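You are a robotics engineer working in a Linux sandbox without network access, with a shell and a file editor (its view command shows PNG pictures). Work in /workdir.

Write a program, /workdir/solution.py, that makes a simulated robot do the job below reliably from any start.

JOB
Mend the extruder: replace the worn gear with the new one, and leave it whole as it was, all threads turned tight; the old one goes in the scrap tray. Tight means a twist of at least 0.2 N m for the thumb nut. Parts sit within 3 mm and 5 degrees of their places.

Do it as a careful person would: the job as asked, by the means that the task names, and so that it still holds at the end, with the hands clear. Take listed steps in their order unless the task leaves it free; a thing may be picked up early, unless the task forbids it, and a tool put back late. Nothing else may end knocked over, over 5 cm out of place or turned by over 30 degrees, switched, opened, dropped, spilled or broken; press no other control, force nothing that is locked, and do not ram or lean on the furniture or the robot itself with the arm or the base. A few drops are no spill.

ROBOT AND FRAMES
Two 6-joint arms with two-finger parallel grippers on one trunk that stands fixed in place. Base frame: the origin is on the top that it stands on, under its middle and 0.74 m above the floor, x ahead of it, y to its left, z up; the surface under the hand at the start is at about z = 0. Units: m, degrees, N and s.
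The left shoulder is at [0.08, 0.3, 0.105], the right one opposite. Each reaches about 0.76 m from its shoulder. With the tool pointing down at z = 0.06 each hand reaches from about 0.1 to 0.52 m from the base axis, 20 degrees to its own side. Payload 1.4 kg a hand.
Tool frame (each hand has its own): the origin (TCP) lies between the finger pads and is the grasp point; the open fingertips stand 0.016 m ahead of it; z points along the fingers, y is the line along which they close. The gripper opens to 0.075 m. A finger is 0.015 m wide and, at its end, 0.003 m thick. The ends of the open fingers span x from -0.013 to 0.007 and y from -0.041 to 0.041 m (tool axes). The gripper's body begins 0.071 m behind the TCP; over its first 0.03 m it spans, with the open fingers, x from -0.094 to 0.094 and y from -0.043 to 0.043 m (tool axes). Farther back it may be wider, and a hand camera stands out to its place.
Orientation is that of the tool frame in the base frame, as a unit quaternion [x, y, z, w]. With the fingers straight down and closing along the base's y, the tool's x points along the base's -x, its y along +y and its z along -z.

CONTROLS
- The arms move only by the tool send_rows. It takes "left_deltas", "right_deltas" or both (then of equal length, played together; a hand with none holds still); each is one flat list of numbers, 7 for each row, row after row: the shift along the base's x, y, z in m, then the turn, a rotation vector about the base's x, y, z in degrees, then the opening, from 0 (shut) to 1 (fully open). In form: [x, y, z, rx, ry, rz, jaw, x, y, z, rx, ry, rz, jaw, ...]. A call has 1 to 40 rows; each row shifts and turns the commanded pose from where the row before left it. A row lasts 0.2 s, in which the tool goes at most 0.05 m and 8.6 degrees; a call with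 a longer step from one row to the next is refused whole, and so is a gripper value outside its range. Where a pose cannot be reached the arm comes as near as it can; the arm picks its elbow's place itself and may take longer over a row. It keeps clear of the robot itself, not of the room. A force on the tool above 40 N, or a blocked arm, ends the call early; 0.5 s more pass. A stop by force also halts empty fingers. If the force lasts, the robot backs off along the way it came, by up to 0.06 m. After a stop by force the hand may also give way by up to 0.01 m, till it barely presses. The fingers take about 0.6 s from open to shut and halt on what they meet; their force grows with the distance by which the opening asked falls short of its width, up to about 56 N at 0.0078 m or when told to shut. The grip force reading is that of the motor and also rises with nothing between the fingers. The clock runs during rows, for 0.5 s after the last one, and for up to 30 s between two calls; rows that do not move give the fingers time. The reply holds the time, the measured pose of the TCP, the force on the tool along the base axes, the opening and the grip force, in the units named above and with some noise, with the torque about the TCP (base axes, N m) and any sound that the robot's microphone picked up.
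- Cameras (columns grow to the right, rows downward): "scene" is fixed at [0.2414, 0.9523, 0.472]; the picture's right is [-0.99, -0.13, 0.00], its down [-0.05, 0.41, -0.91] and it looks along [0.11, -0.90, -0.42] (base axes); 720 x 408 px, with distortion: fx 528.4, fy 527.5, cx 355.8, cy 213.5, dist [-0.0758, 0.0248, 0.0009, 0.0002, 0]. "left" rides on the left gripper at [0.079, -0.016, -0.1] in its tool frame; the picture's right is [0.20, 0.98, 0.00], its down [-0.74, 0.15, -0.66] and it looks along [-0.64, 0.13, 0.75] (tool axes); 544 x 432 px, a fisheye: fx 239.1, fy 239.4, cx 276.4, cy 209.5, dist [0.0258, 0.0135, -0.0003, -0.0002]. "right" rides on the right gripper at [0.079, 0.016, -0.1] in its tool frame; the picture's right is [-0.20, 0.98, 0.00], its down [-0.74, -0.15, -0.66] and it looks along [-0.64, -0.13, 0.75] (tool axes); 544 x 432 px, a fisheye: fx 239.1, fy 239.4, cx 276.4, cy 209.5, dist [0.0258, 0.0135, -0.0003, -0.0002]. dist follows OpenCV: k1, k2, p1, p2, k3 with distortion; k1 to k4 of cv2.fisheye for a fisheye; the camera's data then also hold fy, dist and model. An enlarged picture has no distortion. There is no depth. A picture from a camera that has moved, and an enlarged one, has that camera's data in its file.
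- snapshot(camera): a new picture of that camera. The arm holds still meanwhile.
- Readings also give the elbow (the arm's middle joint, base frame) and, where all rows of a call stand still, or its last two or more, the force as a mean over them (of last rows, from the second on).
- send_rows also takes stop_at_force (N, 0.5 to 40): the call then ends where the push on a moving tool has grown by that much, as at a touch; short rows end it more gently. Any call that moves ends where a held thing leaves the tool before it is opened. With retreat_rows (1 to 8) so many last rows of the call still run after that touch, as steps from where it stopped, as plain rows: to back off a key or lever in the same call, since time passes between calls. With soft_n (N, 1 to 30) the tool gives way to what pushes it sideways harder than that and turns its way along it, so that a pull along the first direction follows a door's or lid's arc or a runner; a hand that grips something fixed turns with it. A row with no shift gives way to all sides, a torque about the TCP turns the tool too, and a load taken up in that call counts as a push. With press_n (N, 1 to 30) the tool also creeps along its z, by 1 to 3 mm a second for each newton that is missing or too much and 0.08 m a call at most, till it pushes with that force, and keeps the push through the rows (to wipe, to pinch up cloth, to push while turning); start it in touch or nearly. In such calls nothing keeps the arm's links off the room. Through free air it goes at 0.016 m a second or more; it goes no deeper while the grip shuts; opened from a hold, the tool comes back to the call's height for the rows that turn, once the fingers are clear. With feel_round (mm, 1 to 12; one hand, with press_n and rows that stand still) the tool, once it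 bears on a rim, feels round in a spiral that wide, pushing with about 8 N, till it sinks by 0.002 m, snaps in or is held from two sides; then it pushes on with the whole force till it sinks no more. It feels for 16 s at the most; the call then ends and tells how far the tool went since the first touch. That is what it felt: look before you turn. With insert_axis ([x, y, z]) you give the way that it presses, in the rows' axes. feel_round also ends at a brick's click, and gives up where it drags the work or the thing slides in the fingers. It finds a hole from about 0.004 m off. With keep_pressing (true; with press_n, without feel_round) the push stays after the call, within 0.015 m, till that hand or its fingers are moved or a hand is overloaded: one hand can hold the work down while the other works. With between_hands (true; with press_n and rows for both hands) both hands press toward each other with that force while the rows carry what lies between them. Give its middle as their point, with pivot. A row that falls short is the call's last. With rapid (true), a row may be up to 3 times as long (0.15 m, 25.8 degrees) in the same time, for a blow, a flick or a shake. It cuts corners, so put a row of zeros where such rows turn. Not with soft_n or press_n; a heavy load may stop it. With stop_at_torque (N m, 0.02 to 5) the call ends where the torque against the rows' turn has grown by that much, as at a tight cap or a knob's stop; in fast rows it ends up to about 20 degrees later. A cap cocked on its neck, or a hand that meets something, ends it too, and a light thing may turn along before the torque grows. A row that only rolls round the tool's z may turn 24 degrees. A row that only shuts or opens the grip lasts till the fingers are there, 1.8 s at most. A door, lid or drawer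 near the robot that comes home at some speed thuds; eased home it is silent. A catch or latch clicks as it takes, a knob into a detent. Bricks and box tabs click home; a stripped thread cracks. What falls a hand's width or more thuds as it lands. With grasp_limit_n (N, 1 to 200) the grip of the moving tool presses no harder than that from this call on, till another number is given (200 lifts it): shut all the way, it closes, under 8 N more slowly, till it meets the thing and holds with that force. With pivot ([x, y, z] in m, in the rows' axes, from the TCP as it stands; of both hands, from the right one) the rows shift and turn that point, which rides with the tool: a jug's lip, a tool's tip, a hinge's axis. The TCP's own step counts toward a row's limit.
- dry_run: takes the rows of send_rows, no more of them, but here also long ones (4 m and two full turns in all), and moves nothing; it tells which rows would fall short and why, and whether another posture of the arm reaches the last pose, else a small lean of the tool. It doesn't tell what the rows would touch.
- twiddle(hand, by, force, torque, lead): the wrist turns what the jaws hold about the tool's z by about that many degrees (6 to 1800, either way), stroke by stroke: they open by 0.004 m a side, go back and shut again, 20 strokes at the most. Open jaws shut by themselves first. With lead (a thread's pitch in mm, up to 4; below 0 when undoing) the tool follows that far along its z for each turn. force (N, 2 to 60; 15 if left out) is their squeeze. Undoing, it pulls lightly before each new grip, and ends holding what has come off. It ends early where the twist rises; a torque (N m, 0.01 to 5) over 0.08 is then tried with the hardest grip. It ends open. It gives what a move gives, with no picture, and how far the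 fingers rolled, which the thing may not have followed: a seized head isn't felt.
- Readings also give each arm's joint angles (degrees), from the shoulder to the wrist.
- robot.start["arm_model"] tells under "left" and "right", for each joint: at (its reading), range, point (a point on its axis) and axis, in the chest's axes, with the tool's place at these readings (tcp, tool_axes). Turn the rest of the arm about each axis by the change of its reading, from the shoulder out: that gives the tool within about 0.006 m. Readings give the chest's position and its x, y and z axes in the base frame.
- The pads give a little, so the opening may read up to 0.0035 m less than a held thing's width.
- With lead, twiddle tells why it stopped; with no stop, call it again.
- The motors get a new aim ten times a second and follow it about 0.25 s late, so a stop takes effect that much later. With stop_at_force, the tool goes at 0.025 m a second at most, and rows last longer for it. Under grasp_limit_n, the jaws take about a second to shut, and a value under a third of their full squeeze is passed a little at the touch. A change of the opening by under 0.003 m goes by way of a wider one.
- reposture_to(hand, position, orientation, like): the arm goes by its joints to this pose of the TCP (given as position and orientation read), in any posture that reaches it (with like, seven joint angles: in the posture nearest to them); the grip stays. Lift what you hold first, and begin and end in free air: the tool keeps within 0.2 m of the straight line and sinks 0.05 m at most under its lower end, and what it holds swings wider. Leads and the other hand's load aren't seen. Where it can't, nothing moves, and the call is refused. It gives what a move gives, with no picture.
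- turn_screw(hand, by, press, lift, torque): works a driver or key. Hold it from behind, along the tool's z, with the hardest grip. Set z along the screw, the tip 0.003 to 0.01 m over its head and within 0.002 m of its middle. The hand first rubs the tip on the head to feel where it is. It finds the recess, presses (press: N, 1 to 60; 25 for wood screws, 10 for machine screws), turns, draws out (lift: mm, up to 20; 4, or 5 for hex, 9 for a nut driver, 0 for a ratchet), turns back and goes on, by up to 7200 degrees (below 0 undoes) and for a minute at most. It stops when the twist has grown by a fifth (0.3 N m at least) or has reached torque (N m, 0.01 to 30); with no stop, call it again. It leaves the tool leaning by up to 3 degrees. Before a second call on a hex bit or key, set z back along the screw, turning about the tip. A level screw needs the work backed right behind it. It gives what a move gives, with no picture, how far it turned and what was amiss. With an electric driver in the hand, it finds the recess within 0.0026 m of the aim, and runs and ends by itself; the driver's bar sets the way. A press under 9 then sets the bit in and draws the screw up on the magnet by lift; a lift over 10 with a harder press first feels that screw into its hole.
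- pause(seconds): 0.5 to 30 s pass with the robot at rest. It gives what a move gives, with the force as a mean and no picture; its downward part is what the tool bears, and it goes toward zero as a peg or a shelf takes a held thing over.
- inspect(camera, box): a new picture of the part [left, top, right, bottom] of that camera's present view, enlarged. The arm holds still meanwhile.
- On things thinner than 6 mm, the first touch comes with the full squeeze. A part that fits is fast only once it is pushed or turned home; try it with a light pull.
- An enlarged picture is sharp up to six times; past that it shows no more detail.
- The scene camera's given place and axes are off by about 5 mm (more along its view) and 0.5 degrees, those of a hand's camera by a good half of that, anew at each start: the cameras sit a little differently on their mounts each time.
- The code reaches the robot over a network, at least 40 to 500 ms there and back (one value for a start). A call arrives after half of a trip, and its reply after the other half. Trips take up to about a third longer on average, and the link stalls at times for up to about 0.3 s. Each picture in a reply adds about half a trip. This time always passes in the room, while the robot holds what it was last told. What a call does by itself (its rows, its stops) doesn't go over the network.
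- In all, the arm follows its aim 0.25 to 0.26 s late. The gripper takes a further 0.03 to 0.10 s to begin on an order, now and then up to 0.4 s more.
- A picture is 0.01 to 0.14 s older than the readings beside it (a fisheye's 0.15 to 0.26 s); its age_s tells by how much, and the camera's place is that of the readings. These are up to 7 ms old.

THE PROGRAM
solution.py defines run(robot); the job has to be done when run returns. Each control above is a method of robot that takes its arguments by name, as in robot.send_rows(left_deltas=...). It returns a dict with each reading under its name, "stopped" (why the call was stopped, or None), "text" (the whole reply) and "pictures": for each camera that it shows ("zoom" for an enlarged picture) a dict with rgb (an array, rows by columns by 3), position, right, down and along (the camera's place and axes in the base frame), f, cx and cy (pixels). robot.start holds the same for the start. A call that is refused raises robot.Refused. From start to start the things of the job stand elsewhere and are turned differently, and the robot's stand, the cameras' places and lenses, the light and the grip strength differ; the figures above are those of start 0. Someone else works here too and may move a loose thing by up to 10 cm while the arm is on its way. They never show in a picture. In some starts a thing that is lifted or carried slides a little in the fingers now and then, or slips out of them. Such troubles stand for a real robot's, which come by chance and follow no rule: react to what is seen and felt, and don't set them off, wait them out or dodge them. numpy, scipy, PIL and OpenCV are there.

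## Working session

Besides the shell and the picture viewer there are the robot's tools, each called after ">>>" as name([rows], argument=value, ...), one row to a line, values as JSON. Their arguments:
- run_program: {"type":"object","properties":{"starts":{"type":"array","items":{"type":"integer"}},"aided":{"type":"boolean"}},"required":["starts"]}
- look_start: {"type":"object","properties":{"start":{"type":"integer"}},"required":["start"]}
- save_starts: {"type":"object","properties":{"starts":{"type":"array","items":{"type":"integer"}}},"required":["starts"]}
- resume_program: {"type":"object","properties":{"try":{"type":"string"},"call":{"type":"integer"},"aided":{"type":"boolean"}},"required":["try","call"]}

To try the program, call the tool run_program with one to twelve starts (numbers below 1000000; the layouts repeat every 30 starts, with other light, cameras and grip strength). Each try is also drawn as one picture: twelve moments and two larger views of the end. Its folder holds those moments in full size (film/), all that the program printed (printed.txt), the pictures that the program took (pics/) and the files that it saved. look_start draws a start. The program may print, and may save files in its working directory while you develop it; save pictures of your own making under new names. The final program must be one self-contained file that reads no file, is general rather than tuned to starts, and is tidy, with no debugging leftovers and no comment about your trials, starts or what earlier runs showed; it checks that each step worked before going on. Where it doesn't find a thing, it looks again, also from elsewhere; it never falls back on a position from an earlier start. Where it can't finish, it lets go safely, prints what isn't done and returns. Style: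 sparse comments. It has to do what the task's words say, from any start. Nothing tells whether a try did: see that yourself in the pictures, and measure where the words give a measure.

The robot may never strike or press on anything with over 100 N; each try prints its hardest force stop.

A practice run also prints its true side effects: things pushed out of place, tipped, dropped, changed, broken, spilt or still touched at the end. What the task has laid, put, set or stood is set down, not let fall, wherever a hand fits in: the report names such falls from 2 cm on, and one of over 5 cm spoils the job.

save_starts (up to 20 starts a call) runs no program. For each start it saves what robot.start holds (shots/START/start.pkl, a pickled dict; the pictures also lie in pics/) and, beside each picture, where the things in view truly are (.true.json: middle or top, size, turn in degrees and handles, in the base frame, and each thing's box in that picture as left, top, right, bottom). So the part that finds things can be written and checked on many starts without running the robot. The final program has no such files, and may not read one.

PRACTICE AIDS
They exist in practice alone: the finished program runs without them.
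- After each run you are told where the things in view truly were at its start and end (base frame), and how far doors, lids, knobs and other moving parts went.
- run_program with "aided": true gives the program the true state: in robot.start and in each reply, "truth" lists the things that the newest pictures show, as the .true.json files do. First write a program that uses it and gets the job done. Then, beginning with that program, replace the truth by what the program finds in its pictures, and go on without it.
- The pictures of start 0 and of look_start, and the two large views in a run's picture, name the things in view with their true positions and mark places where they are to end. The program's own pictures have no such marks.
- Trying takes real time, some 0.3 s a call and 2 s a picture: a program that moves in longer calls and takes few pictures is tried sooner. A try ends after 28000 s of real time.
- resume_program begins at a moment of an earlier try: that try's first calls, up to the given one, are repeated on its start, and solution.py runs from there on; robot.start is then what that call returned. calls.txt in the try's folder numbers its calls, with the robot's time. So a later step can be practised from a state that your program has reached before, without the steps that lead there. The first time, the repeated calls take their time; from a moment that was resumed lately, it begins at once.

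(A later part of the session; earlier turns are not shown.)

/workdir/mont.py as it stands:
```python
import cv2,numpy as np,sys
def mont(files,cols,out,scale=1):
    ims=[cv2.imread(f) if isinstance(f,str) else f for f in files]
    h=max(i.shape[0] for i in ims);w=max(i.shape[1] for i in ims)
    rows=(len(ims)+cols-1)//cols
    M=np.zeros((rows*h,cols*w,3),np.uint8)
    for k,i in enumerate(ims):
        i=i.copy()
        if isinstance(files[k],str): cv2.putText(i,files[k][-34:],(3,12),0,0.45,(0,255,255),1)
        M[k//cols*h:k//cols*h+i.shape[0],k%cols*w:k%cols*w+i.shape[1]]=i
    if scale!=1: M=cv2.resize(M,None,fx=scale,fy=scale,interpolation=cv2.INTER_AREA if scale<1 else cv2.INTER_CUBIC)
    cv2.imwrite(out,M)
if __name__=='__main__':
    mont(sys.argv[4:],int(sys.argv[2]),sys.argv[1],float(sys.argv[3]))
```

```bash
cd /workdir && cat src/60_bench.py
```

```text
# ---------------------------------------------------------------- getting about

ALL_ROUND = range(0, 360, 15)
FINGERTIP_SPHERES = 64


def grasp_pose(point, yaw, pitch):
    """The tool with its pads at the point, facing along yaw and leaning that way by pitch."""
    R = about_z(yaw) @ about_y(-pitch) @ DOWN
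    return pose(R, point - (0.009 + 0.0045 * abs(np.sin(np.radians(2 * pitch)))) * R[:, 2])


class Bench:
    """Where everything is, and how the working arm moves among it."""

    def __init__(self, robot):
        self.arms = [Arm(robot, side) for side in ('left', 'right')]
        self.nuts = [make_nut('first thumb nut', STUD_X), make_nut('second thumb nut', -STUD_X)]
        self.cover, self.worn, self.new = make_cover(), make_gear('worn gear', 'purple'), make_gear('new gear', 'brass')
        self.tray = Thing('scrap tray', TRAY, TRAY_HULL, 'red', 0.045, 0.015)
        self.leaflet = Thing('leaflet', LEAFLET, LEAFLET_HULL, 'paper', 0.13, 0.13, 120)
        self.things = [*self.nuts, self.cover, self.worn, self.new, self.tray, self.leaflet]
        self.arm, self.extruder, self.held, self.in_hand = self.arms[0], None, None, None

    def known(self, but=None):
        return [t for t in self.things if t.pose is not None and t is not self.held and t is not but]

    def in_tray(self, point):
        return self.tray.pose is not None and (np.abs(apply(inv(self.tray.pose), point)) < (0.06, 0.045, 0.03)).all()

    def obstacles(self, but=None, at=None):
        """What the hand has to keep off when it works at that pose."""
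        hulls = TRUNK_HULLS + [hull for arm in self.arms for hull in arm.links()[:2 if arm is self.arm else None]]
        blocks = [Block(hull, 0.012) for hull in hulls]
        if self.extruder is not None:
            blocks += [Block(apply(self.extruder, hull)) for hull in EXTRUDER_HULLS]
        for thing in self.known(but):
            hollow = thing is self.tray and at is not None and self.in_tray(at[:3, 3])
            margin = {self.tray: 0.002, self.leaflet: 0.01}.get(thing, 0.0)
            blocks += [Block(apply(thing.pose, hull), margin) for hull in (ROUND_THE_TRAY if hollow else [thing.hull])]
        return blocks

    def clearance(self, q, blocks, width, travelling=False):
        centres, radii = self.arm.spheres(q, width)
        if travelling and self.held:
            load = apply(self.arm.tool_at(q) @ self.in_hand, self.held.hull)
            load = np.vstack([load, *((load + np.roll(load, k, 0)) / 2 for k in (2, 4))])
            centres, radii = np.vstack([centres, load]), np.r_[radii, np.zeros(len(load))]
        heights = centres[:, 2] - radii
        if not travelling and heights.min() > -0.0005:
            heights = heights[FINGERTIP_SPHERES:]
        return min(heights.min(), *((block.distance(centres) - radii).min() for block in blocks))

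    def leaning(self, T):
        """Joint readings for T, with the tool leaning outward as far as the reach needs."""
        across = np.cross(unit((T[:3, 3] - self.arm.foot) * [1, 1, 0]), UP)
        for lean in range(0, 65, 5):
            q = self.arm.joints_for(pose(rot(across * np.radians(lean)) @ T[:3, :3], T[:3, 3]), 1.5)
            if q is not None:
                return q
        return None

    def way_to(self, T):
        """A path of joint readings through free air to T, as low as can be; None where there is none."""
        arm, blocks = self.arm, self.obstacles()
        ends = start, goal = arm.q, self.leaning(T)
        if goal is None or self.clearance(goal, blocks, arm.width, True) < 0:
            return None
        wanted = min(0.02, *(self.clearance(q, blocks, arm.width, True) - 0.001 for q in ends))

        def raised(q, height, reach=1.0):
            T = arm.tool_at(q)
            T[:2, 3] = arm.foot[:2] + reach * (T[:2, 3] - arm.foot[:2])
            return self.leaning(above(T, max(0, height - T[2, 3])))

        def routes():
            if wanted > 0:
                yield []
            for height in (0.08, 0.11, 0.135, 0.17):
                if wanted > 0 or height > arm.tool[2, 3] + 0.02:
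                    yield [raised(q, height) for q in ends]
            for height, reach in ((0.15, 0.75), (0.15, 1.25), (0.15, 0.55), (0.22, 1), (0.22, 0.6)):
                yield [raised(start, height), *(raised(q, height, reach) for q in ends), raised(goal, height)]

        best = min(0.003, wanted - 0.001), None
        for via in routes():
            if any(q is None for q in via):
                continue
            knots = [start, *via, goal]
            path = [q for a, b in zip(knots, knots[1:])
                    for q in np.linspace(a, b, 2 + int((np.abs(b - a) / [0.05, 0.05, 0.05, 0.1, 0.1, 0.12]).max()))[1:]]
            room = min(self.clearance(q, blocks, arm.width, True) for q in path)
            if room > best[0]:
                best = room, path
            if room >= wanted:
                break
        dev('way', len(via), len(best[1] or []), f'{best[0]:.3f} of {wanted:.3f}')  #DEV
        return best[1]

    def go(self, T):
        path = self.way_to(T)
        return path is not None and self.arm.follow(path, 0.035, 8.4, rest=2)

    def travel(self, T):
        if not self.go(T):
            raise Failure('there is no clear way for the arm')

    def back_off(self):
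        path = [self.leaning(above(self.arm.tool, height)) for height in (0.01, 0.02, 0.03, 0.04)]
        if self.arm.tool[2, 3] < 0.12:
            self.arm.follow([q for q in path if q is not None], 0.01)

    def ease(self, T, part, blocks):
        """How comfortably the hand reaches T and lifts the part from there; minus infinity where it does not."""
        room, slack = 0.012, 10
        for height in (0, part.rise(T)):
            q = self.arm.joints_for(above(T, height), 1.5) if T[2, 2] < -0.6 and room > 0.001 else None
            if q is None:
                return -np.inf
            room, slack = min(room, self.clearance(q, blocks, part.opening)), min(slack, self.arm.slack(q))
        outward = -T[:2, 0] @ unit((T[:3, 3] - self.arm.foot)[:2])
        return room / 0.012 + slack / 10 + 0.1 * outward if room > 0.001 else -np.inf


# ---------------------------------------------------------------- looking

class Lookout(Bench):
    """Finds things. An eye is a function that takes a picture, enlarged round the points that it is given."""

    def __init__(self, robot):
        super().__init__(robot)
        self.camera = Camera(robot, 'scene')
        self.camera_pose = self.camera.lens.pose

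    def overview(self, points=None):
        picture = self.camera.picture(self.camera_pose, points)
        for hull in TRUNK_HULLS + [hull for arm in self.arms for hull in arm.links()]:
            picture.hidden |= picture.silhouette(hull)
        return picture

    def assembly(self, but=None):
        return BODY + [Placed(s, inv(self.extruder) @ t.pose) for t in self.known(but) if t.mounted for s in t.shapes]

    def scenery(self, but=None, extruder=True):
        """The bodies that may hide something."""
        bodies = [(t.shapes, t.pose) for t in self.known(but) if not t.mounted]
        if self.held and self.held is not but:
            bodies.append((self.held.shapes, self.arm.tool @ self.in_hand))
        return bodies + [(self.assembly(but), self.extruder)] if extruder and self.extruder is not None else bodies

    def in_sight(self, thing, tool):
        """The share of a thing that the hand camera sees with the tool at that pose."""
        points = apply(thing.pose, 0.6 * thing.hull)
        return (first_hit(self.scenery(thing), (tool @ self.arm.mount)[:3, 3], points) == 1).mean()

    def sightings(self, picture, thing):
        """The places where the picture shows a patch like the thing's, the likeliest first."""
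        step, scenery = thing.radius / 3, self.scenery(thing)
        places = grid(np.arange(-0.1, 0.9, step), np.arange(-0.8, 0.8, step))
        if self.extruder is not None and isinstance(thing, Part):
            near = np.linalg.norm(places - self.extruder[:3, 3], axis=1) < 0.08
            places[near, 2] = 10 - 10 * first_hit(scenery[-1:], apply(self.extruder, 10 * UP), places[near])
        lift = thing.patch + thing.base * UP
        score = picture.patches(thing.tone, places + lift, thing.radius)
        places, score = places[score > 0.08], score[score > 0.08]
        free = first_hit(scenery, picture.pose[:3, 3], 2 * (places + lift) - picture.pose[:3, 3])
        score *= 0.4 * (free > 0.5) + 0.6 * (free == 1)
        centre, within = ((0.3, 0, 0), 0.5) if thing.pose is None else (thing.pose[:3, 3] * [1, 1, 0], 0.2)
        score /= 1 + (np.linalg.norm(places - centre, axis=1) / within) ** 2
        uv = picture.pixels(places + lift)
        while score.max(initial=0) > 0.04:
            i = score.argmax()
            dev('sighting', thing.name, np.round(places[i], 3).tolist(), f'{score[i]:.2f}')  #DEV
            yield places[i]
            score[np.linalg.norm(uv - uv[i], axis=1) < 1.5 * thing.radius * picture.scale(places[i] + lift)] = 0

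    def examine(self, eye, thing, guesses, span):
        """The best fit of the thing near any of the guesses in an enlarged picture; its quality is 0 where it cannot be right."""
        picture = eye(np.vstack([thing.surroundings(T, span[0] + 0.004) for T in guesses]))
        fit = match(picture, thing.shapes, guesses, span, self.scenery(thing))
        hull = apply(fit.pose, thing.hull)
        dev_draw(fit, thing.name.split()[-1])  #DEV
        dev('examine', thing.name, f'{fit.quality:.2f} {fit.count} tone {picture.share(thing.tone, hull):.2f} tilt {tilt(fit.pose):.0f}', np.round(fit.pose[:3, 3] * 1000, 1).tolist())  #DEV
        if fit.count < thing.fewest_edges or picture.share(thing.tone, hull) < 0.1:
            fit.quality = 0.0
        return fit

    def recognise(self, eye, thing, place, fallen):
        yaw = heading(place) - 90 if thing.pose is None else heading(thing.pose[:, 0])
        stances, turn = thing.stances(yaw, fallen)
        size = 1000 * thing.radius
        span = spread((size, size, size if fallen else 6), turn)
        if eye != self.overview and self.extruder is None:
            span += spread(20, (4, 4, 0))
        return self.examine(eye, thing, [thing.resting(R, place) for R in stances], span)

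    def spot(self, eye, thing, fallen=False, wanted=0.7):
        """Look for a thing with one eye; tell whether it was found."""
        for place in itertools.islice(self.sightings(eye(), thing), 3):
            fit = self.recognise(eye, thing, place, fallen)
            if fit.quality > wanted:
                thing.pose = fit.pose
                return True
        return False

    def eyes(self, near):
        """Eyes to search with, the arm moving on between them: round a point, then over the whole bench."""
        arm = self.arm
        yield from (arm.picture, self.overview)
        facing, reach = heading(near - arm.foot), norm((near - arm.foot)[:2])
        close = [(facing, reach + out, roll) for out, roll in ((0, 0), (0, 100), (0, -100), (0.14, 0), (-0.1, 0))]
        for yaw, distance, roll in close + [(yaw, r, 0) for r in (0.25, 0.42) for yaw in (-80, -40, 0, 40, 80)]:
            if self.go(grasp_pose(arm.foot + about_z(yaw) @ (np.clip(distance, 0.2, 0.5), 0, 0.135), yaw + roll, 0)):
                yield from (arm.picture, self.overview)

    def confirm(self, part):
        """Go close to a part to see how it lies."""
        point = part.pose[:3, 3]
        facing = heading(point - self.arm.foot)
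        views = [grasp_pose(point + h * UP, facing + roll, 0) for h in (0.05, 0.11) for roll in (0, 50, -50, 100, -100)]
        if not any(self.in_sight(part, T) > share and self.go(T) for share in (0.95, 0.5) for T in views):
            return True
        fit = self.recognise(self.arm.picture, part, point - part.base * UP, True)
        part.pose = fit.pose
        return fit.quality > 0.6

    def find(self, thing, near, fallen=False):
        last = thing.pose
        for k, eye in enumerate(self.eyes(near)):
            if self.spot(eye, thing, fallen, 0.6 if fallen or k > 7 else 0.7) and (not fallen or self.confirm(thing)):
                dev_truth(self, thing, thing.pose)  #DEV
                return
            thing.pose = last
        raise Failure(f'the {thing.name} is nowhere to be seen')

    def measure(self, thing):
        """Take a close look at a thing; tell whether it is about where it was thought to be."""
        fit = self.examine(self.arm.picture, thing, [thing.pose], spread((12, 12, 8), (4, 4, 0 if thing.round else 6)))
        dev('measure', fmt(gap(fit.pose, thing.pose)))  #DEV
        if fit.quality > 0.6:
            thing.pose = fit.pose
            dev_truth(self, thing, thing.pose)  #DEV
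        return fit.quality > 0.6

    def look(self, span=spread(3, 0.7)):
        """Learn where the hand truly is from a picture of the extruder."""
        picture = self.arm.picture(apply(self.extruder, EXTRUDER_VIEW + np.sign(EXTRUDER_VIEW) * span[:3] * [1, 1, 0]))
        for wider, wanted in ((1, 0.75), (3, 0.65)):
            fit = match(picture, self.assembly(), [self.extruder], wider * span, self.scenery(extruder=False), wider + 1)
            dev_draw(fit, 'look')  #DEV
            if fit.quality > wanted and fit.count > 40:
                dev(f'look {fit.quality:.2f} {fit.count}')  #DEV
                self.arm.learn(fit, self.extruder)
                return True
            dev('poor look', fit.quality, fit.count)  #DEV
        return False

    def over_extruder(self, height, roll=0):
        return grasp_pose(apply(self.extruder, height * UP), heading(self.extruder[:3, 3] - self.arm.foot) + roll, 0)

    def calibrate(self):
        """Look at the extruder from three sides to learn how the arm's readings are off."""
        arm = self.arm
        arm.anchor = apply(self.extruder, COVER_TOP * UP)
        found_fingers, looks = arm.find_fingers(), 0
        for height, roll in ((0.15, 0), (0.125, 70), (0.125, -70), (0.14, 35), (0.14, -35)):
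            if (looks < 3 or not found_fingers) and self.go(self.over_extruder(height, roll)):
                found_fingers = found_fingers or arm.find_fingers()
                looks += found_fingers and self.look(spread(8, 1.5) if looks else spread((25, 25, 14), (4, 4, 6)))
        if not looks:
            raise Failure('cannot tell where the hand is')

    def find_extruder(self):
        outside = [self.cover, *self.nuts]
        for part in (*outside, self.worn):
            part.pose = self.extruder = None
        shapes = BODY + [Placed(s, part.seat) for part in outside for s in part.shapes]
        whole = Thing('extruder', shapes, corners((-0.052, -0.025, 0), (0.052, 0.025, 0.075)), 'blue', 0.03, 0.066, 150)
        if self.spot(self.overview, whole, wanted=0.62):
            found_by = self.overview
        else:
            found_by = next((arm.picture for arm in self.arms if self.spot(arm.picture, whole)), None)
        if not found_by:
            self.arm = max(self.arms, key=self.elbow_room)
            self.find(whole, np.array([0.3, 0, 0]))
        self.extruder = pose(about_z(heading(whole.pose[:, 0])), whole.pose[:3, 3] * [1, 1, 0])
        if found_by == self.overview:
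            self.camera_pose = self.extruder @ inv(whole.pose) @ self.camera_pose
        for part in (*outside, self.worn):
            part.pose, part.mounted = self.extruder @ part.seat, True

    def elbow_room(self, arm):
        return 0 if self.leaflet.pose is None else -apply(inv(self.leaflet.pose), arm.tool[:3, 3])[1]

    def survey(self):
        any(self.spot(eye, self.leaflet, wanted=0.82) for eye in (self.overview, *(arm.picture for arm in self.arms)))
        self.find_extruder()
        self.arm = min(self.arms, key=lambda arm: norm(self.extruder[:3, 3] - arm.foot) - 0.1 * self.elbow_room(arm))
        self.calibrate()
        if self.leaflet.pose is None:
            any(self.spot(eye, self.leaflet, wanted=0.8) for eye in itertools.islice(self.eyes(self.extruder[:3, 3]), 8))
        for thing in (self.tray, self.new):
            self.find(thing, self.extruder[:3, 3])
```

```bash
cd /workdir && cat src/70_job.py
```

```text
# ---------------------------------------------------------------- picking and placing

FIRM, HARDEST = 35, 200
ANY_PITCH = sorted([8, *range(-180, 180, 15)], key=abs)


class Handler(Lookout):
    def holds(self, part):
        return -0.004 < self.arm.width - part.width < 0.002

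    def check_hold(self):
        """Make sure that the part is in the fingers; tell whether it could be seen how it lies there."""
        arm, part = self.arm, self.held
        if not self.holds(part):
            raise Failure(f'the {part.name} has left the fingers')
        guess = arm.tool @ self.in_hand
        picture = arm.picture(part.surroundings(guess, 0.011))
        for span in (spread((6, 0.7, 7), (1.5, 14, 1.5)), spread((12, 1.5, 12), (5, 35, 5))):
            fit = match(picture, part.shapes, [guess], span * [1, 1, 1, 1, 1, not part.round], self.scenery(part))
            dev_draw(fit, 'held')  #DEV
            dev('held', part.name, f'{fit.quality:.2f}', fit.count, fmt(gap(inv(guess) @ fit.pose, np.eye(4))))  #DEV
            if fit.quality > 0.58:
                self.in_hand = inv(arm.tool) @ fit.pose
                return True
        return False

    def placing(self, part, in_hand, goals, yaws=ALL_ROUND):
        """The ease and the tool's pose with which a part held like this gets to a goal, turned by any of the yaws."""
        blocks, best = self.obstacles(part, goals[0]), (-np.inf, None)
        for rank, goal in enumerate(goals):
            for yaw in yaws:
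                T = pose(about_z(yaw) @ goal[:3, :3], goal[:3, 3]) @ inv(in_hand)
                ease = self.ease(T, part, blocks) - 0.02 * rank
                if ease > best[0]:
                    best = ease, T
            if best[0] > 1.5:
                break
        return best

    def plan_grasp(self, part, goals, yaws=ALL_ROUND, pitches=ANY_PITCH):
        """The grasp, in the part's frame, that best suits both where it is and a goal; None where none does."""
        here = above(part.pose, max(0, -apply(part.pose, part.hull)[:, 2].min()))
        blocks, there, best = self.obstacles(part, here), {}, (-np.inf, None)
        for pitch, yaw in itertools.product(pitches, ALL_ROUND if part.round else (0, 180)):
            grasp = grasp_pose(part.hold * np.cos(np.radians(pitch)) * UP, yaw, pitch)
            T, case = here @ grasp, pitch if part.round and tilt(goals[0]) < 5 else (pitch, yaw)
            ease = self.ease(T, part, blocks) - (180 - tilt(T)) / 60 - 3 * abs(T[2, 1])
            if ease > best[0] - 3.1:
                if case not in there:
                    there[case] = self.placing(part, inv(grasp), goals, yaws)[0]
                ease += there[case] + (part.mounted or self.in_sight(part, above(T, 0.04)))
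                if ease > best[0]:
                    best = ease, grasp
                    note = pitch, yaw, round(ease, 2), round(there[case], 2)  #DEV
        dev('plan', part.name, best[1] is not None and ' '.join(map(str, note)))  #DEV
        return best[1]

    def take(self, part):
        self.held = part
        if part.round:
            part.pose = part.pose @ pose(about_z(heading((inv(part.pose) @ self.arm.tool)[:, 1]) - 90))
        self.in_hand = inv(self.arm.tool) @ part.pose

    def pick(self, part, grasp):
        arm = self.arm
        arm.grip(part.opening)
        self.travel(above(part.pose @ grasp, 0.04))
        if part.mounted:
            self.look()
        elif self.in_sight(part, arm.tool) > 0.5 and not self.measure(part):
            raise Failure(f'the {part.name} is not where it was')
        T = part.pose @ grasp
        arm.steer(T, [0.02])
        if not arm.line(T, stop_at_force=20):
            raise Failure(f'the fingers met something on their way to the {part.name}')
        arm.grip(0, grasp_limit_n=FIRM)
        dev('gripped', arm.width, fmt(gap(arm.tool, T)), arm.force)  #DEV
        if not self.holds(part):
            raise Failure(f'the fingers missed the {part.name}')
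        self.take(part)
        arm.line(above(T, part.rise(T)), 0.005)
        part.mounted = False
        self.check_hold()

    def release(self, T):
        arm, part = self.arm, self.held
        part.pose = arm.tool @ self.in_hand
        arm.line(pose(T, (*T[:2, 3], arm.tool[2, 3] - 0.0005)))
        arm.grip(part.opening)
        self.held = None
        arm.line(above(T, part.rise(T)))

    def free_places(self, part):
        """Poses on bare bench near the extruder, as upright as the hand can turn the part in one go."""
        blocks, picture, centre, radius = self.obstacles(part), self.overview(), self.extruder[:3, 3], norm(part.hull[0])
        spots = centre + grid(*[np.arange(-0.3, 0.31, 0.02)] * 2)
        room = np.min([block.distance(spots + h * UP) for block in blocks for h in (0.004, 0.1)], 0) - radius
        reach = np.linalg.norm(spots - self.arm.foot, axis=1)
        uv = picture.pixels(spots[:, None] + np.vstack([circle(12), circle(6) / 2]) * (radius + 0.01))
        clutter = ((1 - picture.sample(picture.tones['wood'], uv)) * picture.shows(uv)).mean(1)
        cost = (np.linalg.norm(spots - centre, axis=1) + 0.1 * clutter + 3 * np.maximum(0.05 - room, 0)
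                + 2 * np.maximum(np.abs(reach - 0.29) - 0.06, 0) + (room < 0.02) + (spots[:, 0] < 0.08))
        lean = about_y(max(0, 15 * round(tilt(part.pose) / 15) - 75))
        return [part.resting(lean, spots[i]) for i in np.argsort(cost)[:24:2]]

    def hover(self, goals):
        """Carry the held part to above one of the goals, and tell its pose there."""
        T = self.placing(self.held, self.in_hand, goals)[1]
        if T is None:
            raise Failure(f'the {self.held.name} lies badly in the fingers')
        self.travel(above(T, 0.04))
        return T @ self.in_hand

    def set_down(self, goal):
        arm, part = self.arm, self.held
        self.check_hold()
        T = goal @ inv(self.in_hand)
        if not arm.line(above(T, 0.008), stop_at_force=20) or not arm.lower(T, 0.008, -0.012):
            raise Failure(f'the {part.name} does not come to rest where it should')
        self.release(T)
        if tilt(goal) > 8 or not self.measure(part):
            self.locate(part)

    def park(self, part):
        places = self.free_places(part)
        if not self.held:
            grasp = self.plan_grasp(part, places)
            if grasp is None:
                raise Failure(f'there is no room to grasp the {part.name}')
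            self.pick(part, grasp)
        self.set_down(self.hover(places))

    def fetch(self, part, goals, yaws=ALL_ROUND, pitches=ANY_PITCH):
        """Pick the part up so that it can get to a goal, first standing it somewhere handier if need be."""
        for _ in range(4):
            grasp = self.plan_grasp(part, goals, yaws, pitches)
            if grasp is not None:
                return self.pick(part, grasp)
            self.park(part)
        raise Failure(f'no grasp suits the {part.name}')

    def locate(self, part):
        """Find a part that has fallen or been moved."""
        part.mounted = False
        self.find(part, part.pose[:3, 3], fallen=True)
        if part not in self.nuts and tilt(part.pose) > 90:
            part.pose = part.pose @ pose(DOWN)
        offset = gap(part.pose, self.extruder @ part.seat)
        part.mounted = norm(offset[:2]) < 0.004 and offset[2] < part.depth

    def let_go(self):
        """Free the hand: what it carries is set down, anything else is left where it is."""
        arm, part = self.arm, self.held
        if part and self.holds(part) and not part.mounted:
            self.back_off()
            self.check_hold()
            places = self.free_places(part)
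            if self.placing(part, self.in_hand, places)[1] is None:
                places = [part.resting(DOWN @ self.in_hand[:3, :3], T[:3, 3] * [1, 1, 0]) for T in places]
            return self.set_down(self.hover(places))
        if part:
            part.pose, self.held = arm.tool @ self.in_hand, None
        if arm.jaw == 0 and arm.width > 0.003:
            arm.grip(arm.width + 0.012)
        self.back_off()


# ---------------------------------------------------------------- the job

THREAD_PITCH = 0.001
ENTRY = 0.006


class Repair(Handler):
    def steps(self):
        return [*((f'take the {part.name} off', self.take_off, part) for part in (*self.nuts, self.cover)),
                ('put the worn gear in the scrap tray', self.scrap, self.worn),
                *((f'fit the {part.name}', self.slide_on, part) for part in (self.new, self.cover)),
                *((f'screw the {nut.name} on tight', self.screw_on, nut) for nut in self.nuts)]

    def attempt(self, step, part):
        for tried in range(8):
            try:
                if tried:
                    self.let_go()
                    self.arm.grip(FULL_OPENING)
                    self.locate(part)
                return step(part)
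            except Failure as trouble:
                dev('TROUBLE', trouble)  #DEV
                if tried == 7:
                    raise
                print(f'Trying again: {trouble}.')

    def take_off(self, part):
        if part.mounted and part in self.nuts:
            self.unscrew(part)
        for _ in range(4):
            if self.held or tilt(part.pose) > 10 or part.pose[2, 3] > 0.02:
                self.park(part)

    def find_gear_side(self):
        """With the cover off it shows which way round the extruder stands."""
        half_turn = pose(about_z(180))
        for roll in (0, 60, -60):
            if not self.go(self.over_extruder(0.125, roll)):
                continue
            picture, scores = self.arm.picture(apply(self.extruder, EXTRUDER_VIEW)), []
            for T in (self.extruder, self.extruder @ half_turn):
                fit = match(picture, self.assembly(), [T], spread(3, 0.7), self.scenery(extruder=False))
                scores.append(fit.quality + picture.share(self.worn.tone, apply(fit.pose @ self.worn.seat, self.worn.hull)))
                dev('side', fit.quality, scores[-1])  #DEV
            if np.ptp(scores) > 0.1:
                if scores[1] > scores[0]:
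                    self.extruder = self.extruder @ half_turn
                    self.worn.pose = self.extruder @ self.worn.seat
                    for part in (self.cover, *self.nuts):
                        part.seat = half_turn @ part.seat
                return
        raise Failure('the worn gear does not show')

    def tray_places(self, part):
        spots = sorted(grid((-0.03, 0, 0.03), (-0.018, 0, 0.018)), key=norm)
        return [self.tray.pose @ part.resting(np.eye(3), spot + TRAY_FLOOR * UP) for spot in spots]

    def scrap(self, gear):
        if self.seated(gear):
            self.find_gear_side()
        if not self.in_tray(gear.pose[:3, 3]):
            self.fetch(gear, self.tray_places(gear))
            for _ in range(3):
                place = inv(self.tray.pose) @ self.hover(self.tray_places(gear))
                if self.measure(self.tray):
                    self.set_down(self.tray.pose @ place)
                    break
                self.find(self.tray, self.tray.pose[:3, 3])
        if self.held or not self.in_tray(gear.pose[:3, 3]):
            raise Failure(f'the {gear.name} is not in the tray')

    def enter(self, T):
        """Lead the held part onto the end of its stud or shaft; T is the tool's pose with the part seated."""
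        arm, part = self.arm, self.held
        seat = T @ self.in_hand

        def entered():
            return (arm.tool @ self.in_hand)[2, 3] < seat[2, 3] + part.depth - 0.0036

        self.travel(above(T, part.depth + 0.012))
        for offset in [np.zeros(3), np.zeros(3), *0.0012 * circle(4)]:
            for heights in ((0.007, 0.004), (0.0015,)):
                self.look()
                self.check_hold()
                T = shifted(seat, offset) @ inv(self.in_hand)
                arm.steer(above(T, part.depth), heights)
            arm.lower(above(T, part.depth), 0.0015, -ENTRY)
            for radius in (0.0012, 0.002):
                if not entered():
                    arm.wiggle(radius)
                    dev('wiggled', fmt(gap(arm.tool, above(T, part.depth))), arm.force)  #DEV
            if entered():
                self.check_hold()
            if entered():
                part.mounted = True
                return seat @ inv(self.in_hand)
            arm.line(above(T, part.depth + 0.01))
        raise Failure(f'the {part.name} does not go on')

    def seated(self, part):
        return norm(gap(part.pose, self.extruder @ part.seat)[:3]) < 0.0028 and tilt(part.pose) < 4

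    def check_seat(self, part):
        """Make sure by eye that a part that was let go on the extruder sits in its place."""
        for again in (False, True):
            part.pose = self.extruder @ part.seat
            if again and self.go(self.over_extruder(0.13)):
                self.look()
            if self.measure(part) and self.seated(part):
                part.pose = self.extruder @ part.seat
                return
        raise Failure(f'the {part.name} does not sit right')

    def slide_on(self, part):
        arm, seat, yaws = self.arm, [self.extruder @ part.seat], ALL_ROUND if part.round else [0]
        if not self.seated(part):
            self.fetch(part, seat, yaws, (0, 8, 15, 25, -15))
            T = self.placing(part, self.in_hand, seat, yaws)[1]
            if T is None:
                raise Failure(f'the {part.name} lies badly in the fingers')
            T = self.enter(T)
            if not arm.lower(T, part.depth - ENTRY, 0.002, 0.005):
                arm.lower(T, 0.002, -0.004)
            self.release(T)
        self.check_seat(part)

    def stroke_range(self, nut):
        """The pitch of the tool and the yaws through which it can turn this nut."""
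        point = apply(self.extruder @ nut.seat, nut.hold * UP)
        blocks, facing, best = self.obstacles(nut), heading(point - self.arm.foot), (0, 0, [])
        for pitch in (0, 4, 8, 12):
            fits = [(facing + roll, self.ease(grasp_pose(point, facing + roll, pitch), nut, blocks) > -np.inf)
                    for roll in range(-119, 120, 14)]
            for ok, group in itertools.groupby(fits, lambda fit: fit[1]):
                yaws = [yaw for yaw, _ in group]
                if ok and len(yaws) - pitch / 3 > best[0]:
                    best = len(yaws) - pitch / 3, pitch, yaws
        if len(best[2]) < 4:
            raise Failure(f'there is no room to turn the {nut.name}')
        return best[1:]

    def unscrew(self, nut):
        arm, strokes = self.arm, Strokes(self, nut)
        strokes.height = max(0.0, nut.pose[2, 3] - strokes.seat[2, 3] - 0.001)
        arm.grip(nut.opening)
        self.travel(strokes.at(0, 0.03))
        self.look()
        arm.steer(strokes.at(0), (0.015, 0))
        for stroke in itertools.count():
            arm.grip(0, grasp_limit_n=FIRM if stroke else HARDEST, rest=0)
            if not self.holds(nut) or strokes.height > nut.depth:
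                raise Failure(f'the {nut.name} does not come off')
            arm.follow(strokes.path(1, THREAD_PITCH), turn=16)
            strokes.height += strokes.sweep / 360 * THREAD_PITCH
            nut.pose = above(strokes.seat, strokes.height)
            dev(f'{strokes.height*1000:.1f}', arm.width, arm.force, arm.moment, fmt(gap(arm.tool, strokes.at(strokes.sweep))))  #DEV
            if strokes.height > 0.0045:
                self.take(nut)
                before = arm.tool[2, 3]
                arm.line(strokes.at(strokes.sweep, 0.005))
                dev('pull', arm.force, arm.tool[2, 3] - before)  #DEV
                if arm.tool[2, 3] - before > 0.003 and self.holds(nut):
                    break
                arm.line(strokes.at(strokes.sweep), rest=0)
                self.held = None
            arm.follow([nut.opening] + strokes.path(-1), turn=16)
        arm.line(strokes.at(strokes.sweep, 0.021 - strokes.height))
        nut.mounted = False
        self.check_hold()

    def screw_on(self, nut):
        arm, strokes = self.arm, Strokes(self, nut)
        if nut.mounted:
            self.unscrew(nut)
        else:
            self.fetch(nut, [strokes.seat], pitches=[strokes.pitch])

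        def carrying(angle, height):
            return pose(about_z(strokes.first + angle), strokes.seat[:3, 3] + height * UP) @ inv(self.in_hand)

        angles = [a for a in strokes.angles[::-1] if arm.joints_for(carrying(a, nut.depth + 0.007)) is not None]
        if len(angles) < 4:
            raise Failure(f'the {nut.name} lies badly in the fingers')
        self.enter(carrying(angles[0], 0))
        strokes.height = (arm.tool @ self.in_hand)[2, 3] - strokes.seat[2, 3]
        dev('thread starts', strokes.height)  #DEV
        path = [arm.joints_for(carrying(a, strokes.height - 0.002)) for a in strokes.angles[::-1] if a <= angles[0]]
        arm.line(carrying(angles[0], strokes.height - 0.002))
        arm.follow(itertools.takewhile(lambda q: q is not None, path), turn=16)
        self.held, nut.pose = None, arm.tool @ self.in_hand
        self.run_down(nut, strokes)
        arm.grip(nut.opening)
        arm.line(strokes.at(strokes.angle(), 0.02))
        self.check_seat(nut)

    def run_down(self, nut, strokes):
        """Turn a nut that has caught its thread until the twist rises, then tighten it."""
        arm, idle = self.arm, []
        while strokes.height > -0.003:
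            strokes.height -= (strokes.sweep - strokes.angle()) / 360 * THREAD_PITCH
            arm.follow([nut.opening] + strokes.path(1, start=strokes.angle()), turn=16)
            if len(idle) > 2 and idle[-1] - np.median(idle[:-1]) > 0.15:
                if self.tighten(strokes, np.median(idle[:-1])):
                    return
                idle.pop()
                continue
            arm.grip(0, grasp_limit_n=FIRM, rest=0)
            if not self.holds(nut) or len(idle) > 60:
                break
            free = arm.follow(strokes.path(-1, 2 * THREAD_PITCH), turn=16, stop_at_torque=0.3)
            idle.append(strokes.torque(0) if free else 1.0)
            dev(f'{strokes.height*1000:.1f}', arm.width, arm.force, arm.moment, fmt(gap(arm.tool, strokes.at(0))), idle[-1])  #DEV
        raise Failure(f'the {nut.name} does not get tight')

    def tighten(self, strokes, idle):
        self.arm.grip(0, grasp_limit_n=HARDEST)
        torques = [0.0]
        for angle in np.arange(strokes.sweep - 8, max(0, strokes.sweep - 120), -5):
            self.arm.line(strokes.at(angle))
            torques.append(strokes.torque(angle) - idle)
            dev('tighten', angle, self.arm.width, self.arm.force, self.arm.moment, f'{strokes.angle() - angle:.2f} {torques[-1]:.2f}')  #DEV
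            if min(torques[-2:]) > 0.4:
                return True
        return np.mean(torques[-3:]) > 0.3


class Strokes:
    """The hand's poses as it turns a thumb nut; angles run from 0 to sweep, the way that undoes it."""

    def __init__(self, job, nut):
        self.arm, self.seat, self.hold, self.height = job.arm, job.extruder @ nut.seat, nut.hold, 0.0
        self.pitch, yaws = job.stroke_range(nut)
        dev('strokes', self.pitch, len(yaws))  #DEV
        self.first, self.sweep, self.angles = yaws[0], yaws[-1] - yaws[0], np.array(yaws) - yaws[0]

    def at(self, angle, lift=0.0):
        point = self.seat[:3, 3] + (self.hold + max(self.height, 0) + lift) * UP
        return grasp_pose(point, self.first + angle, self.pitch)

    def angle(self):
        middle = self.sweep / 2
        return (heading(-self.arm.tool[:, 0]) - self.first - middle + 180) % 360 - 180 + middle

    def path(self, way, lead=0.0, start=-1):
        angles = self.angles[self.angles > start][::way]
        return self.arm.path(self.at(angle, (angle - angles[0]) / 360 * lead) for angle in angles)

    def torque(self, angle):
        """The twist on the nut, from the motors' reading and from how far the soft wrist lags behind angle."""
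        return (self.arm.moment[2] + (self.angle() - angle) / 6.5) / 2


def run(robot):
    job = Repair(robot)
    steps = job.steps()
    try:
        job.survey()
        while steps:
            dev_state(job, 8 - len(steps))  #DEV
            job.attempt(*steps[0][1:])
            steps.pop(0)
        print('The extruder is mended.')
    except (Failure, robot.Refused) as trouble:
        print(f'Giving up: {trouble}. Not done: {"; ".join(step[0] for step in steps)}.')
    try:
        job.let_go()
        job.travel(job.arm.home)
    except (Failure, robot.Refused) as trouble:
        print(f'The hand stays where it is: {trouble}.')
```

```bash
cd /workdir && cat dev_head.py devlog.py ed.py off.py st.py; ls; ls runs | tail -30
```

```text
_FITS = []
def fmt(g):
    return '[' + ' '.join(f'{v:.2f}' for v in np.r_[g[:3] * 1000, np.degrees(g[3:])]) + ']'
def dev(*a):
    if not _R: return print(*a)
    with open('dev.txt', 'a') as f: print(f'[{len(_R[0]._log)-1}]', *a, file=f)
_R = []
def dev_fit(fit):
    pass
def dev_draw(fit, name):
    if not hasattr(fit, 'debug'): return
    seen, good = fit.debug; k = 0; ims = []
    for p, P, n, found, sc, w in seen:
        im = np.clip(p.rgb[..., ::-1], 0, 255).astype(np.uint8).copy()
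        for u in p.pixels(apply(fit.pose, P)):
            cv2.circle(im, tuple(int(x) for x in np.round(u * 16)), 14, (0, 255, 0) if good[k] else (0, 0, 255), -1, cv2.LINE_AA, 4); k += 1
        cv2.drawContours(im, cv2.findContours(p.hidden, cv2.RETR_LIST, cv2.CHAIN_APPROX_SIMPLE)[0], -1, (255, 255, 0), 1)
        cv2.putText(im, f'{fit.quality:.2f} {fit.count}', (5, 35), 0, 0.6, (255, 255, 255), 1)
        _FITS.append(0)
        cv2.imwrite(f'f{len(_FITS):03d}_{len(_R[0]._log)-1 if _R else 0}_{name}.jpg', im)
def dev_truth(job, part, T):
    tr = _R[0]._log[-1][2].get('truth')
    if not tr: return
    key = 'nut' if 'nut' in part.name else part.name
    c = [t for t in tr if key in t['name'] and 'centre' in t]
    if not c: return dev('  no truth')
    t = min(c, key=lambda t: norm(t['centre'] - T[:3, 3]))
    dev('  truth', part.name, 'est-true', np.round((T[:3, 3] - t['centre']) * 1000, 1), 'tilt', round(tilt(T), 1), t['tilt'])
def dev_state(job, tag):
    if not _R: return
    L = lambda x: None if x is None else np.asarray(x).tolist()
    a = job.arm
    open(f'state_{tag}.txt', 'w').write(repr(dict(side=a.side, arm={k: L(getattr(a, k)) for k in ('errors', 'doubt', 'anchor', 'aim', 'mount', 'zero', 'points', 'axes', 'home')}, jaw=float(a.jaw),
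                job={k: L(getattr(job, k)) for k in ('extruder', 'camera_pose', 'in_hand')}, held=job.held and job.things.index(job.held),
                parts=[(L(p.pose), bool(p.mounted), L(getattr(p, 'seat', None))) for p in job.things], call=len(_R[0]._log) - 1)))
    dev('STATE', tag)
def dev_restore(job, d):
    A = lambda x: None if x is None else np.array(x)
    job.arm = a = job.arms[d['side'] == 'right']
    for k, v in d['arm'].items(): setattr(a, k, A(v))
    a.jaw = d['jaw']
    for k, v in d['job'].items(): setattr(job, k, A(v))
    job.held = None if d['held'] is None else job.things[d['held']]
    for p, (T, m, s) in zip(job.things, d['parts']): p.pose, p.mounted, p.seat = A(T), m, A(s)

import pickle as _pk, time as _tm
class _Logged:
    def __init__(self, robot):
        self._r = robot; self.start = robot.start; self.Refused = robot.Refused
        if 'left' not in self.start['pictures']:
            self.start['pictures'] = {c: robot.snapshot(camera=c)['pictures'][c] for c in ('scene', 'left', 'right')}
        self._log = [('start', {}, self._slim(robot.start))]
    def _slim(self, o):
        o = dict(o)
        if o.get('pictures'):
            o['pictures'] = {k: {a: b for a, b in p.items() if a != 'rgb'} for k, p in o['pictures'].items()}
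        return o
    def __getattr__(self, name):
        if name.startswith('__'): raise AttributeError(name)
        f = getattr(self._r, name)
        def g(**kw):
            o = f(**kw)
            self._log.append((name, kw, self._slim(o)))
            return o
        return g
    def _save(self):
        _pk.dump(self._log, open('log.pkl', 'wb'))
_run = run
def run(robot):
    r = _Logged(robot); _R.append(r)
    try:
        _run(r)
    finally:
        r._save()
def sub(p,*pairs):
    s=open(p).read()
    for a,b in zip(pairs[::2],pairs[1::2]):
        assert s.count(a)==1,(p,a,s.count(a)); s=s.replace(a,b)
    open(p,'w').write(s)
def cut(p,a,b,new):
    s=open(p).read();i=s.index(a);j=s.index(b,i) if b else len(s);open(p,'w').write(s[:i]+new+s[j:])
import os
os.environ['OMP_NUM_THREADS']=os.environ['OPENBLAS_NUM_THREADS']='1'
import glob,pickle,json,time,sys
for f in sorted(glob.glob('/workdir/src/*.py'))+['/workdir/dev_head.py']: exec(compile(open(f).read(),f,'exec'))
from mont import mont
np.set_printoptions(precision=2,suppress=True,linewidth=170)
def load(d):
    log=pickle.load(open(d+'/log.pkl','rb'));files=[f for f in sorted(glob.glob(d+'/pics/*.png'),key=lambda f:int(f.split('/')[-1].split('_')[0])) if '/000_' not in f]
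    n=sum(1 for _,_,o in log[1:] if o.get('pictures'));files=files[-n:]
    out={};last=log[0][2];k=0
    for i,(name,kw,o) in enumerate(log):
        if i==0: continue
        if 'left_position' in o: last=o
        if o.get('pictures'):
            p=dict(list(o['pictures'].values())[0]);p['file']=files[k];p['camera']=kw['camera'];p['last']=last;p['call']=i
            out[int(files[k].split('/')[-1].split('_')[0])]=p;k+=1
    return log,out
def pic(p):
    return Picture({**p,'rgb':cv2.imread(p['file'])[...,::-1].copy()})
def mask(picture,tool,width):
    margin = 2 + 0.0007 * picture.scale(tool[:3, 3])
    for hull in finger_hulls(width): picture.hidden |= picture.silhouette(apply(tool, hull), margin)
def overlay(fit,gamma=1,k=1):
    seen,good=fit.debug;i=0;ims=[]
    for p,P,n,found,sc,w in seen:
        im=(255*np.clip(p.rgb[...,::-1]/255,0,1)**gamma).astype(np.uint8).copy()
        im=cv2.resize(im,None,fx=k,fy=k,interpolation=cv2.INTER_CUBIC)
        for u in p.pixels(apply(fit.pose,P)):
            cv2.circle(im,tuple(int(x) for x in np.round(((u+.5)*k-.5)*16)),14,(0,255,0) if good[i] else (0,0,255),-1,cv2.LINE_AA,4);i+=1
        cv2.putText(im,f'{fit.quality:.2f} {fit.count}',(5,35),0,.6,(255,255,255),1);ims.append(im)
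    return ims
def sheet(name,ims,cols=3,s=1):
    h=max(i.shape[0] for i in ims);w=max(i.shape[1] for i in ims);rows=-(-len(ims)//cols)
    o=np.zeros((rows*h,cols*w,3),np.uint8)
    for k,i in enumerate(ims):
        if i.ndim==2: i=np.dstack([i]*3)
        o[k//cols*h:k//cols*h+i.shape[0],k%cols*w:k%cols*w+i.shape[1]]=i
    cv2.imwrite('/workdir/v/'+name,cv2.resize(o,None,fx=s,fy=s,interpolation=cv2.INTER_AREA),[1,90])
def bundle(items,model,par,free,widths=(6,4,3,3,3),w0=1.):
    """items: [picture, T, sigma]"""
    import builtins
    par=dict(par)
    for width in widths:
        H=np.eye(len(free))*w0;b=np.zeros(len(free));rs=[]
        for it in items:
            p,T,sig=it[:3];ex=it[3:]
            S=model(par,*ex)
            P,uv,n,tones=visible_outline(p,S,T,());q,sc=nearest_edges(p,uv,n,tones,width)
            res=lambda T,P:((p.pixels(apply(T,P))-q)*n).sum(1)
            r=res(T,P);eye=apply(inv(T),p.pose[:3,3])
            allp=lambda S:np.concatenate([s.outline(eye)[0] for s in S if s.tone])
            A0=allp(S);idx=np.linalg.norm(P[:,None]-A0[None],axis=2).argmin(1)
            B=[]
            for k in free:
                for d in(.003,-.003):
                    A1=allp(model({**par,k:par[k]+d},*ex))
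                    if len(A1)==len(A0): break
                B.append((res(T,A1[idx])-r)/d if len(A1)==len(A0) else r*0)
            B=np.stack(B,1);A=np.stack([(res(T@twist(e*1e-5),P)-r)/1e-5 for e in np.eye(6)],1)
            w=np.sqrt(sc/(1+(r/(width*.35))**2)**2)*(np.abs(B).max(1)<80)
            A=np.vstack([A*w[:,None],np.diag(1/sig)]);B=np.vstack([B*w[:,None],np.zeros((6,len(free)))]);wr=np.r_[w*r,np.zeros(6)]
            G=np.linalg.lstsq(A,np.c_[B,wr],rcond=None)[0];Bp=B-A@G[:,:-1]
            H+=Bp.T@Bp;b+=Bp.T@wr;rs.append(r[sc>.3]);it.append(G)
        d=-np.linalg.solve(H,b)
        for it in items:
            G=it.pop();it[1]=it[1]@twist(-G@np.r_[d,1])
        for k,x in zip(free,d): par[k]+=x
    print(np.median(np.abs(np.concatenate(rs))),{k:round(float(par[k]),2) for k in free})
    return par
def show(p,S,T,gamma=1,k=1):
    f=Fit(p,S,T,spread(.0001,.0001),3);return overlay(f,gamma,k)[0]
class Rb:
    def __init__(s,n):
        s.start=pickle.load(open(f'/workdir/shots/{n}/start.pkl','rb'));s.T={};s.zooms=0
        for f in glob.glob(f'/workdir/shots/{n%30}/pics/*.true.json')+glob.glob(f'/workdir/shots/{n}/pics/*.true.json'):
            d=json.load(open(f))
            for t in (d if isinstance(d,list) else d.get('things',[])):
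                c=t.get('centre',t.get('middle'))
                if c: s.T[t['name']]=pose(about_z(t.get('yaw',t.get('turn'))),c[:2]+[0])
    def snapshot(s,camera): return {'pictures':{camera:s.start['pictures'][camera]}}
    def inspect(s,camera,box):
        d=s.start['pictures'][camera];p=Picture(d);W,H=(720,411) if camera=='scene' else (544,544);s.zooms+=1
        r=p.rays([(x,y) for x in np.linspace(box[0],box[2],3) for y in np.linspace(box[1],box[3],3)])@p.pose[:3,:3];xy=np.clip(r[:,:2]/np.maximum(r[:,2:],.1),-3,3)
        lo,hi=xy.min(0),xy.max(0);f=min(W/(hi-lo)[0],H/(hi-lo)[1]);c=np.array([W,H])/2-f*(lo+hi)/2
        u,v=np.meshgrid(np.arange(W),np.arange(H));uv=p.pixels(apply(p.pose,np.dstack([(u-c[0])/f,(v-c[1])/f,np.ones(u.shape)])))
        rgb=cv2.remap(np.asarray(d['rgb']),uv.astype(np.float32),None,cv2.INTER_CUBIC)
        return {'pictures':{'zoom':dict(rgb=rgb,f=f,cx=c[0],cy=c[1],**{k:d[k] for k in('position','right','down','along')})}}
SHOTS=sorted(int(d.split('/')[-1]) for d in glob.glob('/workdir/shots/*'))
import sys,re,glob,numpy as np
for d in sorted(glob.glob(f'runs/{sys.argv[1]}_*'),key=lambda d:int(d.split('start')[1])):
    t=open(d+'/dev.txt').read()
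    q=lambda p:np.array([float(x) for x in re.findall(p,t)] or [np.nan])
    lk,h,m=q(r'\] look (\S+)'),q(r'held \D+ (0\.\d+|1\.00) '),q(r'measure \D+ (\S+) \d+ tone')
    print(d[5:],f'look {lk.min():.2f}/{np.median(lk):.2f} held {h.min():.2f}/{np.median(h):.2f} meas {m.min():.2f}/{np.median(m):.2f}','poor',t.count('poor look'),'wig',t.count('wiggled'),'stops',t.count('stopped:'),'thread',np.round(q(r'thread starts (\S+)')*1000,1),'|',open(d+'/printed.txt').read().strip().split('\n')[-1][:70])
__pycache__
an.py
base0.py
build.sh
dev_head.py
devlog.py
ed.py
ex1.py
ex2.py
ex3.py
ex4.py
ex5.py
ex6.py
ex7.py
items.pkl
lay.py
mont.py
off.py
pics
runs
shape0.py
shots
solution.py
src
src_012
st.py
start0
t1.py
t10.py
t11.py
t12.py
t13.py
t14.py
t2.py
t3.py
t4.py
t5.py
t6.py
t7.py
t8.py
t9.py
v
views009.pkl
003_start13
003_start25
004_start3
005_start17
005_start22
005_start3
006_start13
007_start17
008_start17
009_start17
010_start17
011_start17
012_start0
012_start1
012_start10
012_start11
012_start14
012_start19
012_start2
012_start21
012_start28
012_start4
012_start7
012_start8
014_start0
014_start21
014_start26
014_start28
```

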